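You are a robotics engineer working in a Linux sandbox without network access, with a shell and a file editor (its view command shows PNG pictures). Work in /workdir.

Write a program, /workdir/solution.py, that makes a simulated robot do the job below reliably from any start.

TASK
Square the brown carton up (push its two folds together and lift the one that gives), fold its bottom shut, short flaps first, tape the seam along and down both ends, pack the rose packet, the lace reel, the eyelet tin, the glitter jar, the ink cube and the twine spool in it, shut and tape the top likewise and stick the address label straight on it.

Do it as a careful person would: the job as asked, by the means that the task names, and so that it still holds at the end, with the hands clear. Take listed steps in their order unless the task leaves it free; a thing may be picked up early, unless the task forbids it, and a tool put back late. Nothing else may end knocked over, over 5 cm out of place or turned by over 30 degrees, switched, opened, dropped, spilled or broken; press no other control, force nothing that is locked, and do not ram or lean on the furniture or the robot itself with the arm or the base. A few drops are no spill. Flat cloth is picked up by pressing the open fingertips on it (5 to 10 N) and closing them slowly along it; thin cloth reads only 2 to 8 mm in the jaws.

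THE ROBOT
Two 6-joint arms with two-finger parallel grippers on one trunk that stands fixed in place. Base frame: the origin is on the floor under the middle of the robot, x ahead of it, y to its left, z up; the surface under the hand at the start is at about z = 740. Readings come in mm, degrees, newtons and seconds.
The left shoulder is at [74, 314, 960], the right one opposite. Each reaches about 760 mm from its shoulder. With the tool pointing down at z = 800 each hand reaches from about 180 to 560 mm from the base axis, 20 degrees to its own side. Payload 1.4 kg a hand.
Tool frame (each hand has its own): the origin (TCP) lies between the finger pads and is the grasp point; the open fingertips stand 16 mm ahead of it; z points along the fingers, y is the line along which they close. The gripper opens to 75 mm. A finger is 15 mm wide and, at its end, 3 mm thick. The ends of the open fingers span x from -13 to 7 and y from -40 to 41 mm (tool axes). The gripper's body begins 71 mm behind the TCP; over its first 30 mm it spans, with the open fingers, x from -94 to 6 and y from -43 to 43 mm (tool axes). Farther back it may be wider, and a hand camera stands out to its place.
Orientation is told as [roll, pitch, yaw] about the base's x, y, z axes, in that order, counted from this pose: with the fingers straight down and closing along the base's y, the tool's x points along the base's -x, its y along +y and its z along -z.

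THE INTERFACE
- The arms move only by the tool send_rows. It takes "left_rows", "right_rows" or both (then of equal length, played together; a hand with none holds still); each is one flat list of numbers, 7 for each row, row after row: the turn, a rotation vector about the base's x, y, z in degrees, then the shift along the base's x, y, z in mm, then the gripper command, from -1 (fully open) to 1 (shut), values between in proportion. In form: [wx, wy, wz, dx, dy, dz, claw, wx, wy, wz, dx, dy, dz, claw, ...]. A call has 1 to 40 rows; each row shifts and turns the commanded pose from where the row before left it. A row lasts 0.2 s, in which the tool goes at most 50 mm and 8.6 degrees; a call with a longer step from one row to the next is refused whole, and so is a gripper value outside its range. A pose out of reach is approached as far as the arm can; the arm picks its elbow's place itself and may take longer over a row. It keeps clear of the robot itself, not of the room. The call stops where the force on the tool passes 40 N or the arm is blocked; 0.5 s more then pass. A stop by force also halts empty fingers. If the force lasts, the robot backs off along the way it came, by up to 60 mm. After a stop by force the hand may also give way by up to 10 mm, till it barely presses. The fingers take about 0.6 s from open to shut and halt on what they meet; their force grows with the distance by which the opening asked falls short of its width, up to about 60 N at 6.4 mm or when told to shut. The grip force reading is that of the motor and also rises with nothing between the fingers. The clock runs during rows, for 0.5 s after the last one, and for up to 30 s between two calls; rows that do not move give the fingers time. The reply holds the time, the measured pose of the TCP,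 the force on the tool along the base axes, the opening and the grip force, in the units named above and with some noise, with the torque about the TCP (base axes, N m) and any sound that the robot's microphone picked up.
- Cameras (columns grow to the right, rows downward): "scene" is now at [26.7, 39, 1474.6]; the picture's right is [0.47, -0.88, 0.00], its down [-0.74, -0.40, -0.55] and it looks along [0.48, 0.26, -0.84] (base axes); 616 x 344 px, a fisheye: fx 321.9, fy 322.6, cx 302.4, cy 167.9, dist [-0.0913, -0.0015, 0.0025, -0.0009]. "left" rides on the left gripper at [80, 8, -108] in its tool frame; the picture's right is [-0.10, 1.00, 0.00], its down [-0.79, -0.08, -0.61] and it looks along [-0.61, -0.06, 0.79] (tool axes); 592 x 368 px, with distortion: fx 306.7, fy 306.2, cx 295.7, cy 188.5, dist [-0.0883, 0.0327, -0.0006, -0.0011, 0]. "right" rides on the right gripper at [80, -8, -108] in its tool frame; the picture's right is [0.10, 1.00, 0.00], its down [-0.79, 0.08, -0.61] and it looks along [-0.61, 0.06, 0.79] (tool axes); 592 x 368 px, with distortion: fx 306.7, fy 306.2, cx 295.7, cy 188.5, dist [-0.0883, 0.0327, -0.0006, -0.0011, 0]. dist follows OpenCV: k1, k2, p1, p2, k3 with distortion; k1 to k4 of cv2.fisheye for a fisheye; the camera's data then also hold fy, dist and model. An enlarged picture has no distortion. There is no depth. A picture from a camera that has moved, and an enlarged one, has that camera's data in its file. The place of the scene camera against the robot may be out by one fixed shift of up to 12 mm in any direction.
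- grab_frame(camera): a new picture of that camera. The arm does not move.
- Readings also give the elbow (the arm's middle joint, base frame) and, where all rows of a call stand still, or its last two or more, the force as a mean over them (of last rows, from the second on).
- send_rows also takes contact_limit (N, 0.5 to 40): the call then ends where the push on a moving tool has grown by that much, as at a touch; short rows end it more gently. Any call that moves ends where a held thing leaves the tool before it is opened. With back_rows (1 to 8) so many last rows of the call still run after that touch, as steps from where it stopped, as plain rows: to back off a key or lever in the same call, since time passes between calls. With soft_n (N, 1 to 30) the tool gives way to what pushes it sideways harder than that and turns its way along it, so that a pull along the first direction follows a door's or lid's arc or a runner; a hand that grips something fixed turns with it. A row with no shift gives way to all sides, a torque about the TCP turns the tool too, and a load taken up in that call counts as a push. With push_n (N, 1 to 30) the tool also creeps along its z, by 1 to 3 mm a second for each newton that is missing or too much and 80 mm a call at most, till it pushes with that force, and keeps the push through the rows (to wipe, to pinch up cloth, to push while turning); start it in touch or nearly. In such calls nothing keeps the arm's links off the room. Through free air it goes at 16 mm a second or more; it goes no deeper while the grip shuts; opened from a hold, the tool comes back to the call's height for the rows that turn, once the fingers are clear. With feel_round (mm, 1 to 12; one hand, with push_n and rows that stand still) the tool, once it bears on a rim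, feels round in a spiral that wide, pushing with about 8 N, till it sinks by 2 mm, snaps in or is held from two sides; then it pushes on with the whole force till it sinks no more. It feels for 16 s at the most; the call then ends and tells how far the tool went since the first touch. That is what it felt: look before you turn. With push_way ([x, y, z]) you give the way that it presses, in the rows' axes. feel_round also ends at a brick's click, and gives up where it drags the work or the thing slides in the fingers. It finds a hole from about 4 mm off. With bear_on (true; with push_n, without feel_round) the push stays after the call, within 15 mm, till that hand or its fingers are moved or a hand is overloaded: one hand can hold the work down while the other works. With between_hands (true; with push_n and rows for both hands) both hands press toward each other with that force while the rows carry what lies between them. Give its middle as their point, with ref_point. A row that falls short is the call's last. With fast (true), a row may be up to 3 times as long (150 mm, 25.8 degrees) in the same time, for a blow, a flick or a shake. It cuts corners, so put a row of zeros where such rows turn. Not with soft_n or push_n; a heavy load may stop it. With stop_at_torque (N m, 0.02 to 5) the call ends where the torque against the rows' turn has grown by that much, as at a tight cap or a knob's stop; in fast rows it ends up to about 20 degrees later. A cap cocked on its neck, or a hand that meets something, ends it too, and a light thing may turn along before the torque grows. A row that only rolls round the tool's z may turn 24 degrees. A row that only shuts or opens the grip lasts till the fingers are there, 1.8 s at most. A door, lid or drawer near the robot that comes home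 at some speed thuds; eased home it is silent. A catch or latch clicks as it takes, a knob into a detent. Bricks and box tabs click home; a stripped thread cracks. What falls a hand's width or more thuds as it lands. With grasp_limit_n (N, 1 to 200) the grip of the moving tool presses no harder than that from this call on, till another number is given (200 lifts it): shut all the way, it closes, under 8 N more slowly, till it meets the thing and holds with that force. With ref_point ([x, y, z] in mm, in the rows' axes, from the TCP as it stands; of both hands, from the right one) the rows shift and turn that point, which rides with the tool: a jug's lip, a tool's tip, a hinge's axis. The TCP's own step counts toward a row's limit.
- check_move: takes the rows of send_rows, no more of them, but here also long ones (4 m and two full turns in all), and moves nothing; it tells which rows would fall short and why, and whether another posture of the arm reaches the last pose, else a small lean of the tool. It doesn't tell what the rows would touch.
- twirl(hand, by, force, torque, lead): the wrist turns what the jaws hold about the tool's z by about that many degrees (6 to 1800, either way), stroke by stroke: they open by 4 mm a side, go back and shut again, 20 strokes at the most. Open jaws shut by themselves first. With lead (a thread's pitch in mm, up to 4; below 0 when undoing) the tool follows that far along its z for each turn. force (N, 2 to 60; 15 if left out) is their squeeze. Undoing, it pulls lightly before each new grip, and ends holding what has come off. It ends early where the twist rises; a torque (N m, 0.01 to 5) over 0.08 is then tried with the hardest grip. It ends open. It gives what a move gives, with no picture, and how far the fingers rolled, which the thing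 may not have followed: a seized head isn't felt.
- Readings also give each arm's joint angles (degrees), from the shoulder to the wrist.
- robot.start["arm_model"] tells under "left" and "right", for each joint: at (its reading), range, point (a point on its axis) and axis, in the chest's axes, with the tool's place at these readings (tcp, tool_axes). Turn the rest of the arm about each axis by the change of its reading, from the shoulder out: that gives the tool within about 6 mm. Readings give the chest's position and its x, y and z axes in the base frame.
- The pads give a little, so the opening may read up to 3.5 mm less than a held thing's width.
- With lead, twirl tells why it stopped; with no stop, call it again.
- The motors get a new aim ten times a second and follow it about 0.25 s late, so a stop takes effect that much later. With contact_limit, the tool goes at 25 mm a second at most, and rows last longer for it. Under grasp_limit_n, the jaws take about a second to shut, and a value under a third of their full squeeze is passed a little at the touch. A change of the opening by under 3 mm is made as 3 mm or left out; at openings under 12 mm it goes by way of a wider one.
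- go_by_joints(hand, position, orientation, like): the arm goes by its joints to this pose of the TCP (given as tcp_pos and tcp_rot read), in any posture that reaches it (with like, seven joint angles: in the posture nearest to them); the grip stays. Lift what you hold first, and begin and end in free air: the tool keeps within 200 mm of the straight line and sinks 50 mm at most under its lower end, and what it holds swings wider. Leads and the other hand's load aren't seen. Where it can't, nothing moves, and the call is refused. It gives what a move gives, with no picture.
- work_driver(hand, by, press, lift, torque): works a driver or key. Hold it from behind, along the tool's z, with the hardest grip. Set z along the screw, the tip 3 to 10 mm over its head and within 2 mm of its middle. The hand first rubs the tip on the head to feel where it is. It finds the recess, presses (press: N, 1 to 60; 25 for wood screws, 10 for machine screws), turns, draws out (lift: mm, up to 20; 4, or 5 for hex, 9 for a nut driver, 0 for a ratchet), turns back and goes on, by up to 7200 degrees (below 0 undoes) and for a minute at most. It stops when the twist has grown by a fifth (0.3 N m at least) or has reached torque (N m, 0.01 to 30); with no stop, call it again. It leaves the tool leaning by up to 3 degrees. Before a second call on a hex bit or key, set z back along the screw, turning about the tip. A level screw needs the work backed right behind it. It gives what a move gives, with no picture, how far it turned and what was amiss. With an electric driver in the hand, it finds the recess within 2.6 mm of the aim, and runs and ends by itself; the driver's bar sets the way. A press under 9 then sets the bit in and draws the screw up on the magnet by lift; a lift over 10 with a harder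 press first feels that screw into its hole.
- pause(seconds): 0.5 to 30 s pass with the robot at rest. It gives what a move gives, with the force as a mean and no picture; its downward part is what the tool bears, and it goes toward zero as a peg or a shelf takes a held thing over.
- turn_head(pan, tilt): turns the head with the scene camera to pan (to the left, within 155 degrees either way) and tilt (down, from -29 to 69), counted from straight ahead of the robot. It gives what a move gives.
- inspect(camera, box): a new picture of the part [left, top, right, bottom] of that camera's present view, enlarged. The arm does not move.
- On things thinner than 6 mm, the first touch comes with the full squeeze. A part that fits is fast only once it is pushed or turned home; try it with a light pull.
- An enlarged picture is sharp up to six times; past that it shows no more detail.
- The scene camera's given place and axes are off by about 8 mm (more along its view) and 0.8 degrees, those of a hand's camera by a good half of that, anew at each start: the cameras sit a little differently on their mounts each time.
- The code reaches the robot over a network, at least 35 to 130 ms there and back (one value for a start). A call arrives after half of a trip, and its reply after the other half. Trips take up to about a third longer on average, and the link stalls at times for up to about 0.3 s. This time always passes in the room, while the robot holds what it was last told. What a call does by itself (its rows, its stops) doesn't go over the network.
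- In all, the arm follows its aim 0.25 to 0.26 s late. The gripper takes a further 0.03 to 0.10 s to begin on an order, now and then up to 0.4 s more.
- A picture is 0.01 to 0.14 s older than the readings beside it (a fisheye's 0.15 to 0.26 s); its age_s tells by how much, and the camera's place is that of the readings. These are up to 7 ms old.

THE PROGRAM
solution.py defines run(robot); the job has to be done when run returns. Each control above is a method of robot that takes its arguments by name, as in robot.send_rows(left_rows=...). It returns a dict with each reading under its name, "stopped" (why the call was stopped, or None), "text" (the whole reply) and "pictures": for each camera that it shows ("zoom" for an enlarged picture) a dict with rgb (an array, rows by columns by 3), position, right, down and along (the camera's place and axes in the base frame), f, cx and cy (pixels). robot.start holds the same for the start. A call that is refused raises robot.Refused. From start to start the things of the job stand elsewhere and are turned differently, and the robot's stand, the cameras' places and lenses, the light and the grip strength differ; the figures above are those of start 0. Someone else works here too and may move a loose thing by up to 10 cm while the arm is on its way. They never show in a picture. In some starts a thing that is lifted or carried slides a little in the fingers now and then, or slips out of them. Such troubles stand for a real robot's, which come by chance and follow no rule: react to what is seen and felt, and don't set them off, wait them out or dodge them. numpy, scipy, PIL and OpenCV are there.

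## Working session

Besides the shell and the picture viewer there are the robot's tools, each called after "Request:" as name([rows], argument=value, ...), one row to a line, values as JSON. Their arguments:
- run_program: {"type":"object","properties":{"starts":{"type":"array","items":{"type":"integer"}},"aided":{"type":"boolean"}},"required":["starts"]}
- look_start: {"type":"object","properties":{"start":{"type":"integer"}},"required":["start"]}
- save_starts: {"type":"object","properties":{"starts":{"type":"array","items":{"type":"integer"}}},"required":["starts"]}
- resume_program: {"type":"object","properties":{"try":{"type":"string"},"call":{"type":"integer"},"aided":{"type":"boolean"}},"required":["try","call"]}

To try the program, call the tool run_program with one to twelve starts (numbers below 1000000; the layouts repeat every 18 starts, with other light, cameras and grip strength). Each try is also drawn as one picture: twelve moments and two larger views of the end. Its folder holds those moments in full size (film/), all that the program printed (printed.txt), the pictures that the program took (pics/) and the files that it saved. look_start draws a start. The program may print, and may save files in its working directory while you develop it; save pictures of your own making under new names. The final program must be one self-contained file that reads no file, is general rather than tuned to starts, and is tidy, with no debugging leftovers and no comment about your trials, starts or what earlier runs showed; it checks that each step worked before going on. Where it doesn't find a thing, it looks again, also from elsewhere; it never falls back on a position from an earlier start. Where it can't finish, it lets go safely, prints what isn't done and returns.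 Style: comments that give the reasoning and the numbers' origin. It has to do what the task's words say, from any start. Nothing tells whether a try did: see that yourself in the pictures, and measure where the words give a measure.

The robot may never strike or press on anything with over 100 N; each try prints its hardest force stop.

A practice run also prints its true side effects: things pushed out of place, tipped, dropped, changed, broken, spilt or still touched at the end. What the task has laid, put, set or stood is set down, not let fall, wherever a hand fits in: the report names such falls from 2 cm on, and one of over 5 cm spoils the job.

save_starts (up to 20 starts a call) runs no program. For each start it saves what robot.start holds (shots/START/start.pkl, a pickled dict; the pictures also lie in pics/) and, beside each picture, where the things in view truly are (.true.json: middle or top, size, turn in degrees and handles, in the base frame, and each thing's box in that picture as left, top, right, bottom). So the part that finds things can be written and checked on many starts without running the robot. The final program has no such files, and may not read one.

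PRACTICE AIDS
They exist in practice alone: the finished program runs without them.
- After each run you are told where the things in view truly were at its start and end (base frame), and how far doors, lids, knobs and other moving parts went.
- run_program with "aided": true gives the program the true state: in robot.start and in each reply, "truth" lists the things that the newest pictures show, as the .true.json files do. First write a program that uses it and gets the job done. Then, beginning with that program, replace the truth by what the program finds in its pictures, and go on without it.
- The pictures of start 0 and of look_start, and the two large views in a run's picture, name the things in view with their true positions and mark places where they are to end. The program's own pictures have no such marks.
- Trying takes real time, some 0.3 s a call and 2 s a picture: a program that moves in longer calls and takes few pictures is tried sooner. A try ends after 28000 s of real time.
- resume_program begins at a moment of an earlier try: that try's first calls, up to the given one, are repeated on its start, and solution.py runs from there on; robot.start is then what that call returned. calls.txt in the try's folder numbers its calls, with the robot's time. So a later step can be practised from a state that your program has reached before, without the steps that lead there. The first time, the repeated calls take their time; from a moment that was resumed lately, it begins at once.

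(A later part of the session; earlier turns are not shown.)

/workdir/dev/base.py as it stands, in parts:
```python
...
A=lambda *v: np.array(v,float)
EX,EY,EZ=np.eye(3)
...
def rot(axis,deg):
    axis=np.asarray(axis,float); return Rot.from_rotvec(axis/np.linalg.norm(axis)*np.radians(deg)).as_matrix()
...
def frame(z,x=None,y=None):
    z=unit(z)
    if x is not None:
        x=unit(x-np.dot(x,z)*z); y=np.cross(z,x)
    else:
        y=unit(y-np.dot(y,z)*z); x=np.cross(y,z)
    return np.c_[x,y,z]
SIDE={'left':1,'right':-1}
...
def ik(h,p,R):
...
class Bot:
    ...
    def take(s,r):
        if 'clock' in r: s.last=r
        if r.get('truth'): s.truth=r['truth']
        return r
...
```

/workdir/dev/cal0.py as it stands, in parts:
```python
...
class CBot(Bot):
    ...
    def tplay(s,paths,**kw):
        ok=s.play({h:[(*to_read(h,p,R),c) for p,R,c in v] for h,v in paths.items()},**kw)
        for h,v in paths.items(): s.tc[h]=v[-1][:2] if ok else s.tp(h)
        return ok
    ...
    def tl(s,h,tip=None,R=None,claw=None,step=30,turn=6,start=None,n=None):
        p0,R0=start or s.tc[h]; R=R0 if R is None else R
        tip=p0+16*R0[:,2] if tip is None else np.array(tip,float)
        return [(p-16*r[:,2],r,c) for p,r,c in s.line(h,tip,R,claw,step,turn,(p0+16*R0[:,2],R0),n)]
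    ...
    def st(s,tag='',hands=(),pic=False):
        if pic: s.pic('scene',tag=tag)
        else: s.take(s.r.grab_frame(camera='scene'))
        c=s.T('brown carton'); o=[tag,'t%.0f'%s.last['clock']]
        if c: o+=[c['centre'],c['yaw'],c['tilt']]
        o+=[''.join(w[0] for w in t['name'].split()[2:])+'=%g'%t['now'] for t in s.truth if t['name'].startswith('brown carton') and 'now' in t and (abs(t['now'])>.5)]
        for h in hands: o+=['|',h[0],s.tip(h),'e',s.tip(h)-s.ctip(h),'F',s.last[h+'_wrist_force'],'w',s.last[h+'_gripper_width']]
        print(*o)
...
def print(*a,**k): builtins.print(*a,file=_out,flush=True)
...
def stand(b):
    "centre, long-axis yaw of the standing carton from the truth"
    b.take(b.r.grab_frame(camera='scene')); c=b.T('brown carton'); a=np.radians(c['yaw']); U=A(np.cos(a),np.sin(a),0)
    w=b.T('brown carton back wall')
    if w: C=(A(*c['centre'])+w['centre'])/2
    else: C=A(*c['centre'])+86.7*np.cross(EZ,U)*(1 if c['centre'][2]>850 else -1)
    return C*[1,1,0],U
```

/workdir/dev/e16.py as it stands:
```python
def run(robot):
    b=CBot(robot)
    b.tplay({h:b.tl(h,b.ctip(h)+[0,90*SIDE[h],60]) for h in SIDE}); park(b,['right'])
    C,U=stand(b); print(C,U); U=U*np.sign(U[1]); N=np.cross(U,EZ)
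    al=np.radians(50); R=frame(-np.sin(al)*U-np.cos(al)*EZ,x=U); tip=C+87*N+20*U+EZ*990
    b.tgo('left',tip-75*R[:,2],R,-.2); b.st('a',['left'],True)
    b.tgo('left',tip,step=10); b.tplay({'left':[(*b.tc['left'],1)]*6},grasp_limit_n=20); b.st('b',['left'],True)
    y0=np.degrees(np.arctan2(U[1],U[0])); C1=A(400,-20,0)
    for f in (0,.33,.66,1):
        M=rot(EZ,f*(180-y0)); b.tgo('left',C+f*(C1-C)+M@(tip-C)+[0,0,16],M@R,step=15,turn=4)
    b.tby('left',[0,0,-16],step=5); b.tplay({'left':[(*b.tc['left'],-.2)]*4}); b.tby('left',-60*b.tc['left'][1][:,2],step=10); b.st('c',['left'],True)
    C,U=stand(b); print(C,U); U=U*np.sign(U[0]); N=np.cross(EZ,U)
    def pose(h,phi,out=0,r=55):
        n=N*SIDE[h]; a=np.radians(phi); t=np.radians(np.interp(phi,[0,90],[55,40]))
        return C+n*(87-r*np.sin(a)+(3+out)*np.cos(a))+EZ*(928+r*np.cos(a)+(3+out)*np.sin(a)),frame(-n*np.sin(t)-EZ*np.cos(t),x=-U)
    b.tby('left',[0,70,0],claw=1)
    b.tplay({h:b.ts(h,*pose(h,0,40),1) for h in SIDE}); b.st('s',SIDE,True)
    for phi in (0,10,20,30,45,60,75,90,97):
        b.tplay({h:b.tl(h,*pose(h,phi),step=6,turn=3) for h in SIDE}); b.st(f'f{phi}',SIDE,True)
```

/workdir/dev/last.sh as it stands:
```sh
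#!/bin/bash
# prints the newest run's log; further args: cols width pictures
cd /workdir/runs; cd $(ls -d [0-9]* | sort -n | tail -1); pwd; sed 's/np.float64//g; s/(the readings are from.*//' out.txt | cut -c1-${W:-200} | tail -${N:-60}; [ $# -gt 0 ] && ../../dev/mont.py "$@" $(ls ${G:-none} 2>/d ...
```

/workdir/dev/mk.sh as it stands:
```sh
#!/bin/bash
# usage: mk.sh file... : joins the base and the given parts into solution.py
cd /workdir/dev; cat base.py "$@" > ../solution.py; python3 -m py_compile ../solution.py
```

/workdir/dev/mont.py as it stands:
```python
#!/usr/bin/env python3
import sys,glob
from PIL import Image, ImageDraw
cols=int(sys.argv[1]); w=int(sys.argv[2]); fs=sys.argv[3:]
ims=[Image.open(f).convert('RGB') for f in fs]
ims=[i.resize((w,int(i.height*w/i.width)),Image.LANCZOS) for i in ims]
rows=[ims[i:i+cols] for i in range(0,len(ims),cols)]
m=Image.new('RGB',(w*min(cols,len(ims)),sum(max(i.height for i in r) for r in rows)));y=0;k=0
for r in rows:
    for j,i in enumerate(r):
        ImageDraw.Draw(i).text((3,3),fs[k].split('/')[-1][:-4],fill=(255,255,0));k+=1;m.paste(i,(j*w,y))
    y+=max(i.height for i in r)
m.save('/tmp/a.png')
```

View /tmp/a.png

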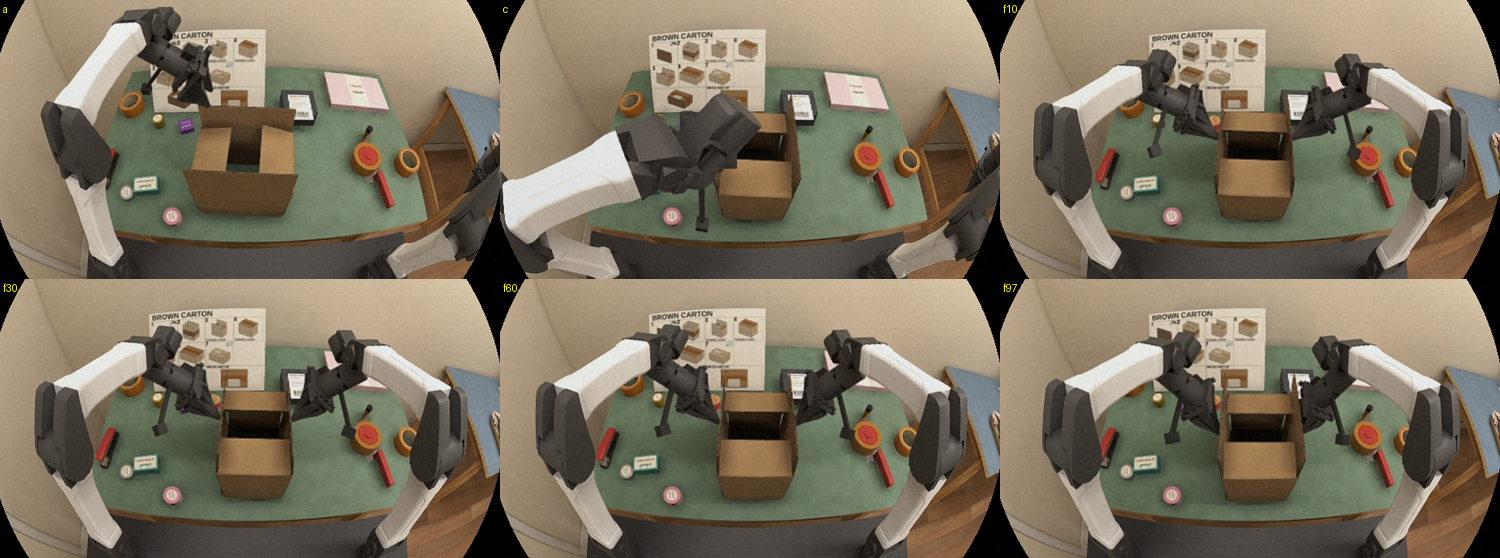

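```bash
cd /workdir
python3 - <<'E'
s=open('dev/e16.py').read()
pre='''    C,U=stand(b); U=U*np.sign(U[1])
    def pose(h,phi,out=0,r=62):
        n=U*SIDE[h]; a=np.radians(phi); t=np.radians(np.interp(phi,[0,90,130,150,170],[55,35,30,22,12])); out=np.interp(phi,[100,140],[0,3])
        return C+n*(122-r*np.sin(a)+(3+out)*np.cos(a))+EZ*(925+r*np.cos(a)+(3+out)*np.sin(a)),frame(-n*np.sin(t)-EZ*np.cos(t),x=n)
    for phi in (70,90,110,130,145,160,172):
        b.tplay({h:b.tl(h,*pose(h,phi),step=6,turn=3) for h in SIDE})
        if phi>140: b.st(f'o{phi}',SIDE,True)
    b.take(robot.pause(seconds=10))
    for phi in (150,130,110,90,60): b.tplay({h:b.tl(h,*pose(h,phi),step=10,turn=4) for h in SIDE})
    b.st('r')
'''
s=s.replace("    b=CBot(robot)\n","    b=CBot(robot)\n"+pre)
s=s.replace("""b.tplay({h:b.tl(h,*pose(h,phi),step=6,turn=3) for h in SIDE}); b.st(f'f{phi}',SIDE,True)""","""ok=b.tplay({h:b.tl(h,*pose(h,phi),step=6,turn=3) for h in SIDE}); b.st(f'f{phi}',SIDE,True)
        if not ok: break""")
open('dev/e17.py','w').write(s)
s=open('dev/cal0.py').read()
s=s.replace("(abs(t['now'])>.5)","(abs(t['now'])>2) and t['name'][13:] not in ('back wall','left wall')")
open('dev/cal0.py','w').write(s)
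E
dev/mk.sh cal0.py e17.py
```

```text
(no output)
```

Request:
resume_program(try="028_start0", call=144, aided=true)

```text
start 0: the program ran to its end; ended at 253 s after 56 calls; force stops 0; side effects: order box back bottom is still touched; order box front bottom is still touched; picture: runs/032_start0/film.png
truly, at the start (base frame, mm): brown carton middle [405.0, 35.0, 742.0], turned -90.0 degrees; rose packet middle [387.0, 220.0, 757.0], turned 75.0 degrees; brown carton inside top [360.0, 35.0, 828.0], turned -90.0 degrees; lace reel middle [267.0, 219.0, 753.0], turned 16.0 degrees; eyelet tin middle [332.0, 386.0, 753.0], turned 11.0 degrees; glitter jar middle [620.0, 325.0, 759.0], turned 45.0 degrees; ink cube middle [603.0, 218.0, 752.0], turned 109.0 degrees; twine spool middle [607.0, 117.0, 759.0], turned -140.0 degrees; address label middle [640.0, -180.0, 815.0], turned -90.0 degrees; brown carton back bottom flap middle [311.0, -135.0, 752.0], turned to 0.0 degrees (shut 90.0, open 0.0); brown carton front bottom flap middle [311.0, 35.0, 742.0], turned to 0.0 degrees (shut 90.0, open 0.0); brown carton left bottom flap middle [315.0, 70.0, 749.0], turned to 0.0 degrees (shut 90.0, open 0.0); brown carton back wall middle [405.0, -135.0, 752.0], turned to 178.0 degrees (shut 90.0, open 0.0); brown carton left wall middle [405.0, 70.0, 749.0], turned to 2.0 degrees (shut 90.0, open 0.0); brown carton back top flap middle [499.0, -135.0, 752.0], turned to 0.0 degrees (shut 90.0, open 0.0); second stapler arm middle [417.0, 485.0, 781.0], turned to -0.0 degrees (shut 0.0, open 9.0)
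truly, at the end (base frame, mm): brown carton middle [389.0, -98.0, 876.0], turned -1.0 degrees; rose packet middle [364.0, 318.0, 757.0], turned 100.0 degrees; brown carton inside top [391.0, -11.0, 921.0], turned -1.0 degrees; lace reel middle [267.0, 219.0, 753.0], turned 16.0 degrees; eyelet tin middle [332.0, 386.0, 753.0], turned 11.0 degrees; glitter jar middle [620.0, 325.0, 759.0], turned 45.0 degrees; ink cube middle [603.0, 218.0, 752.0], turned 109.0 degrees; address label middle [640.0, -180.0, 815.0], turned -90.0 degrees; brown carton front bottom flap middle [390.0, -55.0, 928.0], turned to 89.0 degrees (shut 90.0, open 0.0); brown carton back bottom flap middle [398.0, 33.0, 928.0], turned to 88.5 degrees (shut 90.0, open 0.0); brown carton back wall middle [398.0, 76.0, 876.0], turned to 92.3 degrees (shut 90.0, open 0.0); brown carton left bottom flap middle [315.0, -11.0, 917.0], turned to 98.3 degrees (shut 90.0, open 0.0); brown carton right bottom flap middle [473.0, -11.0, 916.0], turned to 98.8 degrees (shut 90.0, open 0.0); brown carton left wall middle [272.0, -9.0, 876.0], turned to 87.7 degrees (shut 90.0, open 0.0); brown carton front top flap middle [389.0, -98.0, 783.0], turned to -0.3 degrees (shut 90.0, open 0.0); brown carton left top flap middle [272.0, -9.0, 786.0], turned to -0.0 degrees (shut 90.0, open 0.0)
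truly, parts that move: brown carton back bottom flap turns from 90 (shut) to 0 (open) degrees: 0 at the start, -2.6 to 88.5 on the way, 88.5 at the end; brown carton front bottom flap turns from 90 (shut) to 0 (open) degrees: 0 at the start, 0 to 89 on the way, 89 at the end; brown carton left bottom flap turns from 90 (shut) to 0 (open) degrees: 0 at the start, 0 to 161.3 on the way, 98.3 at the end; brown carton back wall turns from 90 (shut) to 0 (open) degrees: 178 at the start, 91.3 to 178 on the way, 92.3 at the end; brown carton left wall turns from 90 (shut) to 0 (open) degrees: 2 at the start, 2 to 88.7 on the way, 87.7 at the end; brown carton back top flap turns from 90 (shut) to 0 (open) degrees: 0 at the start, -0.1 to 0.4 on the way, -0.1 at the end; second stapler arm turns from 0 (shut) to 9 (open) degrees: -0 at the start, -0 to -0 on the way, -0 at the end; brown carton right bottom flap turns from 90 (shut) to 0 (open) degrees: 66.4 at the start, 66.4 to 162.2 on the way, 98.8 at the end
```

```bash
cd /workdir; W=240 G='o172.png c.png f97.png' dev/last.sh 3 500
```

```text
/workdir/runs/032_start0
o145 t186 [292.0, -9.0, 876.0] -90.0 90 lbf=134.1 rbf=135.9 rw=88.7 | l [382.6  60.9 884.6] e [ 4.1 -9.6  7. ] F [-1.6, -0.7, 2.3] w 0.8 | r [381.5 -83.5 881.7] e [3.  9.1 4. ] F [-3.2, -0.4, 1.1] w 0.0
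o160 t187 [292.0, -9.0, 876.0] -90.0 90 lbf=148.5 rbf=150.2 rw=88.7 | l [382.4  72.9 874.5] e [  3.9 -11.3   5.7] F [-2.6, -0.5, -0.1] w 0.8 | r [380.2 -96.7 872.3] e [1.7 9.5 3.5] F [-2.8, 1.4, 0.9] w 0.0
o172 t189 [292.0, -9.0, 876.0] -90.0 90 lbf=161.1 rbf=161.7 rw=88.7 | l [382.5  84.5 868.8] e [  4.  -11.9   4.3] F [3.8, -4.6, 0.4] w 0.8 | r [ 381.  -108.   866.5] e [ 2.5 10.4  2.1] F [-1.4, 2.1, 2.1] w 0.0
r t206 [292.0, -9.0, 876.0] -90.0 90 rbf=99 lbf=98.4 rw=88.7
[378.5 -11.    0. ] [ 0. -1.  0.]
a t214 [292.0, -9.0, 876.0] -90.0 90 lbf=98.4 rbf=99 rw=88.7 | l [ 466.    66.8 1041.9] e [0.5 0.3 3.7] F [-6.7, 1.7, -3.8] w 45.5
b t221 [292.0, -9.0, 876.0] -90.0 90 lbf=98.4 rbf=98.9 rw=88.6 | l [467.6   9.  994. ] e [2.1 0.  4. ] F [0.7, -0.4, 0.9] w 3.0
c t235 [389.0, -106.0, 876.0] -1.0 90 lbf=98.3 rbf=98.9 rw=87.7 | l [ 335.8   66.  1029.9] e [ 1.8 -1.   1.4] F [0.8, 0.3, -1.5] w 45.0
[393.5 -19.    0. ] [ 1. -0.  0.]
s t240 [389.0, -106.0, 876.0] -1.0 90 lbf=98.3 rbf=98.9 rw=87.7 | l [397.3 109.9 985.9] e [ 1.5 -1.1  2.9] F [-1.3, -0.3, -0.3] w 0.0 | r [ 391.9 -148.4  982. ] e [ 0.7  0.6 -1. ] F [-4.9, 2.1, -1.3] w 0.0
f0 t242 [389.0, -105.0, 877.0] -1.0 90 lbf=98.3 rbf=98.9 rw=87.7 | l [395.8  70.  985.4] e [ 0.7 -1.   2.4] F [2.4, 0.4, 0.4] w 0.0 | r [ 391.7 -109.7  984.6] e [-0.2 -0.7  1.6] F [1.2, -0.6, 0.0] w 0.0
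f10 t244 [389.0, -105.0, 876.0] -1.0 90 fbf=6.3 bbf=6.1 lbf=98.3 rbf=98.9 rw=87.7 | l [395.5  63.5 984. ] e [0.6 2.1 1.4] F [-0.3, 3.7, -1.8] w 0.0 | r [ 391.3 -103.2  981.1] e [-0.8 -3.8 -1.6] F [5.5, -5.0, 0.9] w 0.0
f20 t245 [389.0, -104.0, 876.0] -1.0 90 fbf=12.7 bbf=13.1 lbf=98.3 rbf=98.9 rw=87.7 | l [395.8  56.6 981.8] e [1.1 4.6 1.1] F [-4.3, 6.3, 0.7] w 0.0 | r [391.9 -96.3 977. ] e [-0.4 -6.3 -3.7] F [-4.4, -6.8, 0.4] w 0.0
f30 t246 [389.0, -101.0, 876.0] -1.0 90 fbf=17.6 bbf=25.7 lbf=98.3 rbf=98.8 rw=87.7 | l [395.4  47.7 978.5] e [0.8 4.6 1.3] F [-0.6, 7.1, 2.6] w 0.0 | r [391.1 -89.2 972.9] e [-1.3 -8.1 -4.2] F [-1.3, -9.3, 1.4] w 0.0
f45 t247 [389.0, -97.0, 876.0] -1.0 90 fbf=27.7 bbf=42 lbf=98.3 rbf=98.8 rw=87.7 | l [394.9  37.3 969.3] e [0.5 6.1 0.3] F [-0.2, 7.2, 4.1] w 0.0 | r [390.7 -78.5 968.4] e [-1.9 -9.3 -0.7] F [0.0, -9.0, 2.6] w 0.0
f60 t249 [389.0, -97.0, 876.0] -1.0 90 fbf=46 bbf=56.4 lbf=98.3 rbf=98.8 rw=87.7 | l [394.4  27.5 959.4] e [0.2 5.7 1.3] F [1.4, 7.9, 5.3] w 0.2 | r [390.7 -67.  959.7] e [-2.1 -7.1  1.6] F [0.7, -8.9, 5.5] w 0.0
f75 t250 [389.0, -98.0, 876.0] -1.0 90 fbf=63 bbf=70.6 lbf=98.3 rbf=98.8 rw=87.7 | l [394.3  19.4 948.1] e [0.2 3.7 2.9] F [0.6, 6.4, 5.9] w 0.0 | r [390.9 -59.3 949.3] e [-2.  -5.7  4.1] F [-0.3, -7.0, 6.3] w 0.0
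f90 t252 [389.0, -98.0, 876.0] -1.0 90 fbf=79.8 bbf=82 lbf=98.3 rbf=98.8 rw=87.7 | l [394.3  14.8 937.5] e [0.2 1.8 6.5] F [-2.8, 5.1, 3.6] w 0.0 | r [391.1 -55.1 937.6] e [-1.9 -4.1  6.6] F [-0.6, -6.1, 5.8] w 0.0
f97 t253 [389.0, -98.0, 876.0] -1.0 90 fbf=89 bbf=88.5 lbf=98.3 rbf=98.8 rw=87.7 | l [394.4  14.  931. ] e [0.3 1.  6.8] F [1.6, 1.9, 5.0] w 0.0 | r [391.1 -53.9 930.6] e [-1.8 -2.8  6.3] F [-0.3, -4.9, 6.0] w 0.0
```

View /tmp/a.png

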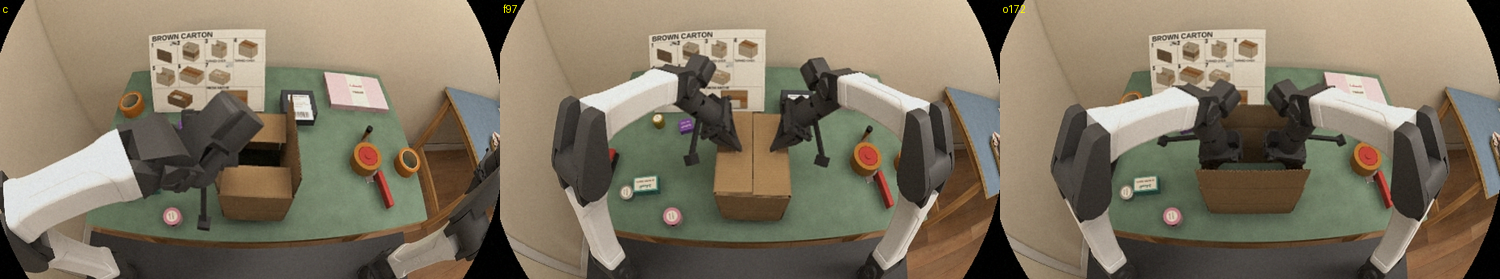

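```bash
cd /workdir
cat > /tmp/r.py <<'E'
exec(open('/workdir/dev/base.py').read())
def tool(roller,e,psi,beta,g=25):
    G=rot(EZ,psi)@rot(EY,e)@rot(EX,90)   # columns g1,g2,g3
    be=np.radians(beta); Rt=frame(A(np.sin(be),0,-np.cos(be)),x=-EX)
    return roller+G@A(g-234,33,0),G@Rt
for top in (930,847):
  for beta in (-15,0,15,30,45):
    o=[]
    for psi in (-40,-20,0,20):
      for X,Y in ((330,0),(400,0),(400,-80)):
        U=rot(EZ,psi)@EX; C=A(X,Y,top); ms=[]
        for s,z,e in ((136,-45,80),(136,12,80),(60,12,70),(-40,12,45),(-136,12,35),(-136,-50,35),(-136,-50,65)):
            q,m=ik('right',*tool(C+s*U+z*EZ,e,psi,beta)); ms.append(m)
        o.append('%4.0f/%d'%(min(ms),np.argmin(ms)))
      o.append('|')
    print(top,beta,*o)
for s,z,e in ((136,-45,80),(136,12,80),(60,12,70),(-40,12,45),(-136,12,35),(-136,-50,35),(-136,-50,65)):
    for top in (930,847): print(top,*ik('right',*tool(A(394+s,-11,top+z),e,0,30)),end='  ')
    print()
E
python3 /tmp/r.py
```

```text
930 -15  -62/0  -61/0  -55/0 |  -56/2  -59/2  -56/2 |  -49/2  -56/6  -63/5 | -104/5 -168/1 -143/1 |
930 0  -52/0  -52/0  -52/0 |  -52/0  -52/0  -52/0 |  -52/0  -52/0  -52/0 |  -52/0  -94/2  -92/1 |
930 15  -49/6  -44/6  -43/6 |  -41/6  -36/6  -33/6 |  -30/6  -24/6   -9/6 |   -2/1  -36/1  -43/1 |
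930 30  -59/6  -55/6  -52/6 |  -49/6  -40/6  -35/6 |  -30/6  -19/6   -6/4 |  -12/1  -42/1  -41/1 |
930 45  -55/3  -57/6  -60/6 |  -59/6  -46/6  -51/4 |  -46/4  -21/4  -28/4 |  -22/1  -49/1  -44/1 |
847 -15  -62/0  -61/0  -55/0 |  -56/2  -59/2  -61/5 |  -70/5  -59/5  -96/5 | -122/5 -159/1 -134/1 |
847 0  -52/0  -52/0  -52/0 |  -52/0  -52/0  -52/0 |  -66/5  -52/0 -105/5 | -100/5  -84/1  -85/1 |
847 15  -49/6  -44/6  -43/6 |  -41/6  -36/6  -33/6 |  -30/6  -24/6  -65/5 |  -37/5  -20/1  -29/1 |
847 30  -59/6  -55/6  -52/6 |  -49/6  -40/6  -35/6 |  -30/6  -19/6  -31/5 |  -41/5  -23/1  -22/1 |
847 45  -55/3  -57/6  -60/6 |  -59/6  -46/6  -51/4 |  -46/4  -21/4  -28/4 |  -19/4  -28/1  -22/1 |
930 [ 15.   39.   56.   52.9  35.5 116.1] 1.9426675558677573  847 [ 15.   39.2  74.6  34.2  35.5 116.1] 1.9426675558677573  
930 [ 15.   47.6  27.2  73.2  35.5 116.1] 1.760741418229827  847 [ 15.   38.2  63.2  46.5  35.5 116.1] 1.9426675558677573  
930 [ 20.    8.1  90.3  37.4  40.9 119.4] -1.3528525531733067  847 [ 20.    9.3 107.8  18.7  40.9 119.4] -1.3528525531733067  
930 [ 41.8 -36.2 139.8   9.2  65.8 121.1] -3.0994405840993977  847 [ 41.8 -31.3 157.2 -13.   65.8 121.1] -3.0994405840993977  
930 [ 85.9 -55.6 152.9  10.5 110.3 127.6] -9.581830917598381  847 [ 85.9 -53.1 171.6 -10.7 110.3 127.6] -9.581830917598381  
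930 [ 85.9 -55.3 167.   -3.9 110.3 127.6] -9.581830917598381  847 [ 85.9 -24.9 183.8 -51.1 110.3 127.6] -9.581830917598381  
930 [ 45.6 -38.3 143.3  15.6  62.9 136.6] -18.631984376933275  847 [ 45.6 -32.3 160.5  -7.6  62.9 136.6] -18.631984376933275  
```

```bash
cd /workdir; ls dev runs; tail -5 runs/032_start0/calls.txt
```

```text
dev:
ba0.py
ba1.py
ba2.py
ba3.py
base.py
bodyfit.py
cal0.py
cal1.py
cal2.py
e1.py
e10.py
e11.py
e12.py
e13.py
e14.py
e15.py
e16.py
e17.py
e2.py
e3.py
e4.py
e5.py
e6.py
e7.py
e8.py
e9.py
last.sh
mk.sh
mont.py

runs:
002_start0
003_start0
004_start0
005_start0
006_start0
007_start0
008_start0
009_start0
010_start0
011_start0
012_start0
013_start0
014_start0
015_start0
016_start0
017_start0
018_start0
019_start0
020_start0
021_start0
022_start0
023_start0
024_start0
025_start0
026_start0
027_start0
028_start0
029_start0
030_start0
031_start0
032_start0
196 250.3 s grab_frame
197 251.5 s send_rows
198 251.6 s grab_frame
199 252.7 s send_rows
200 252.8 s grab_frame
```

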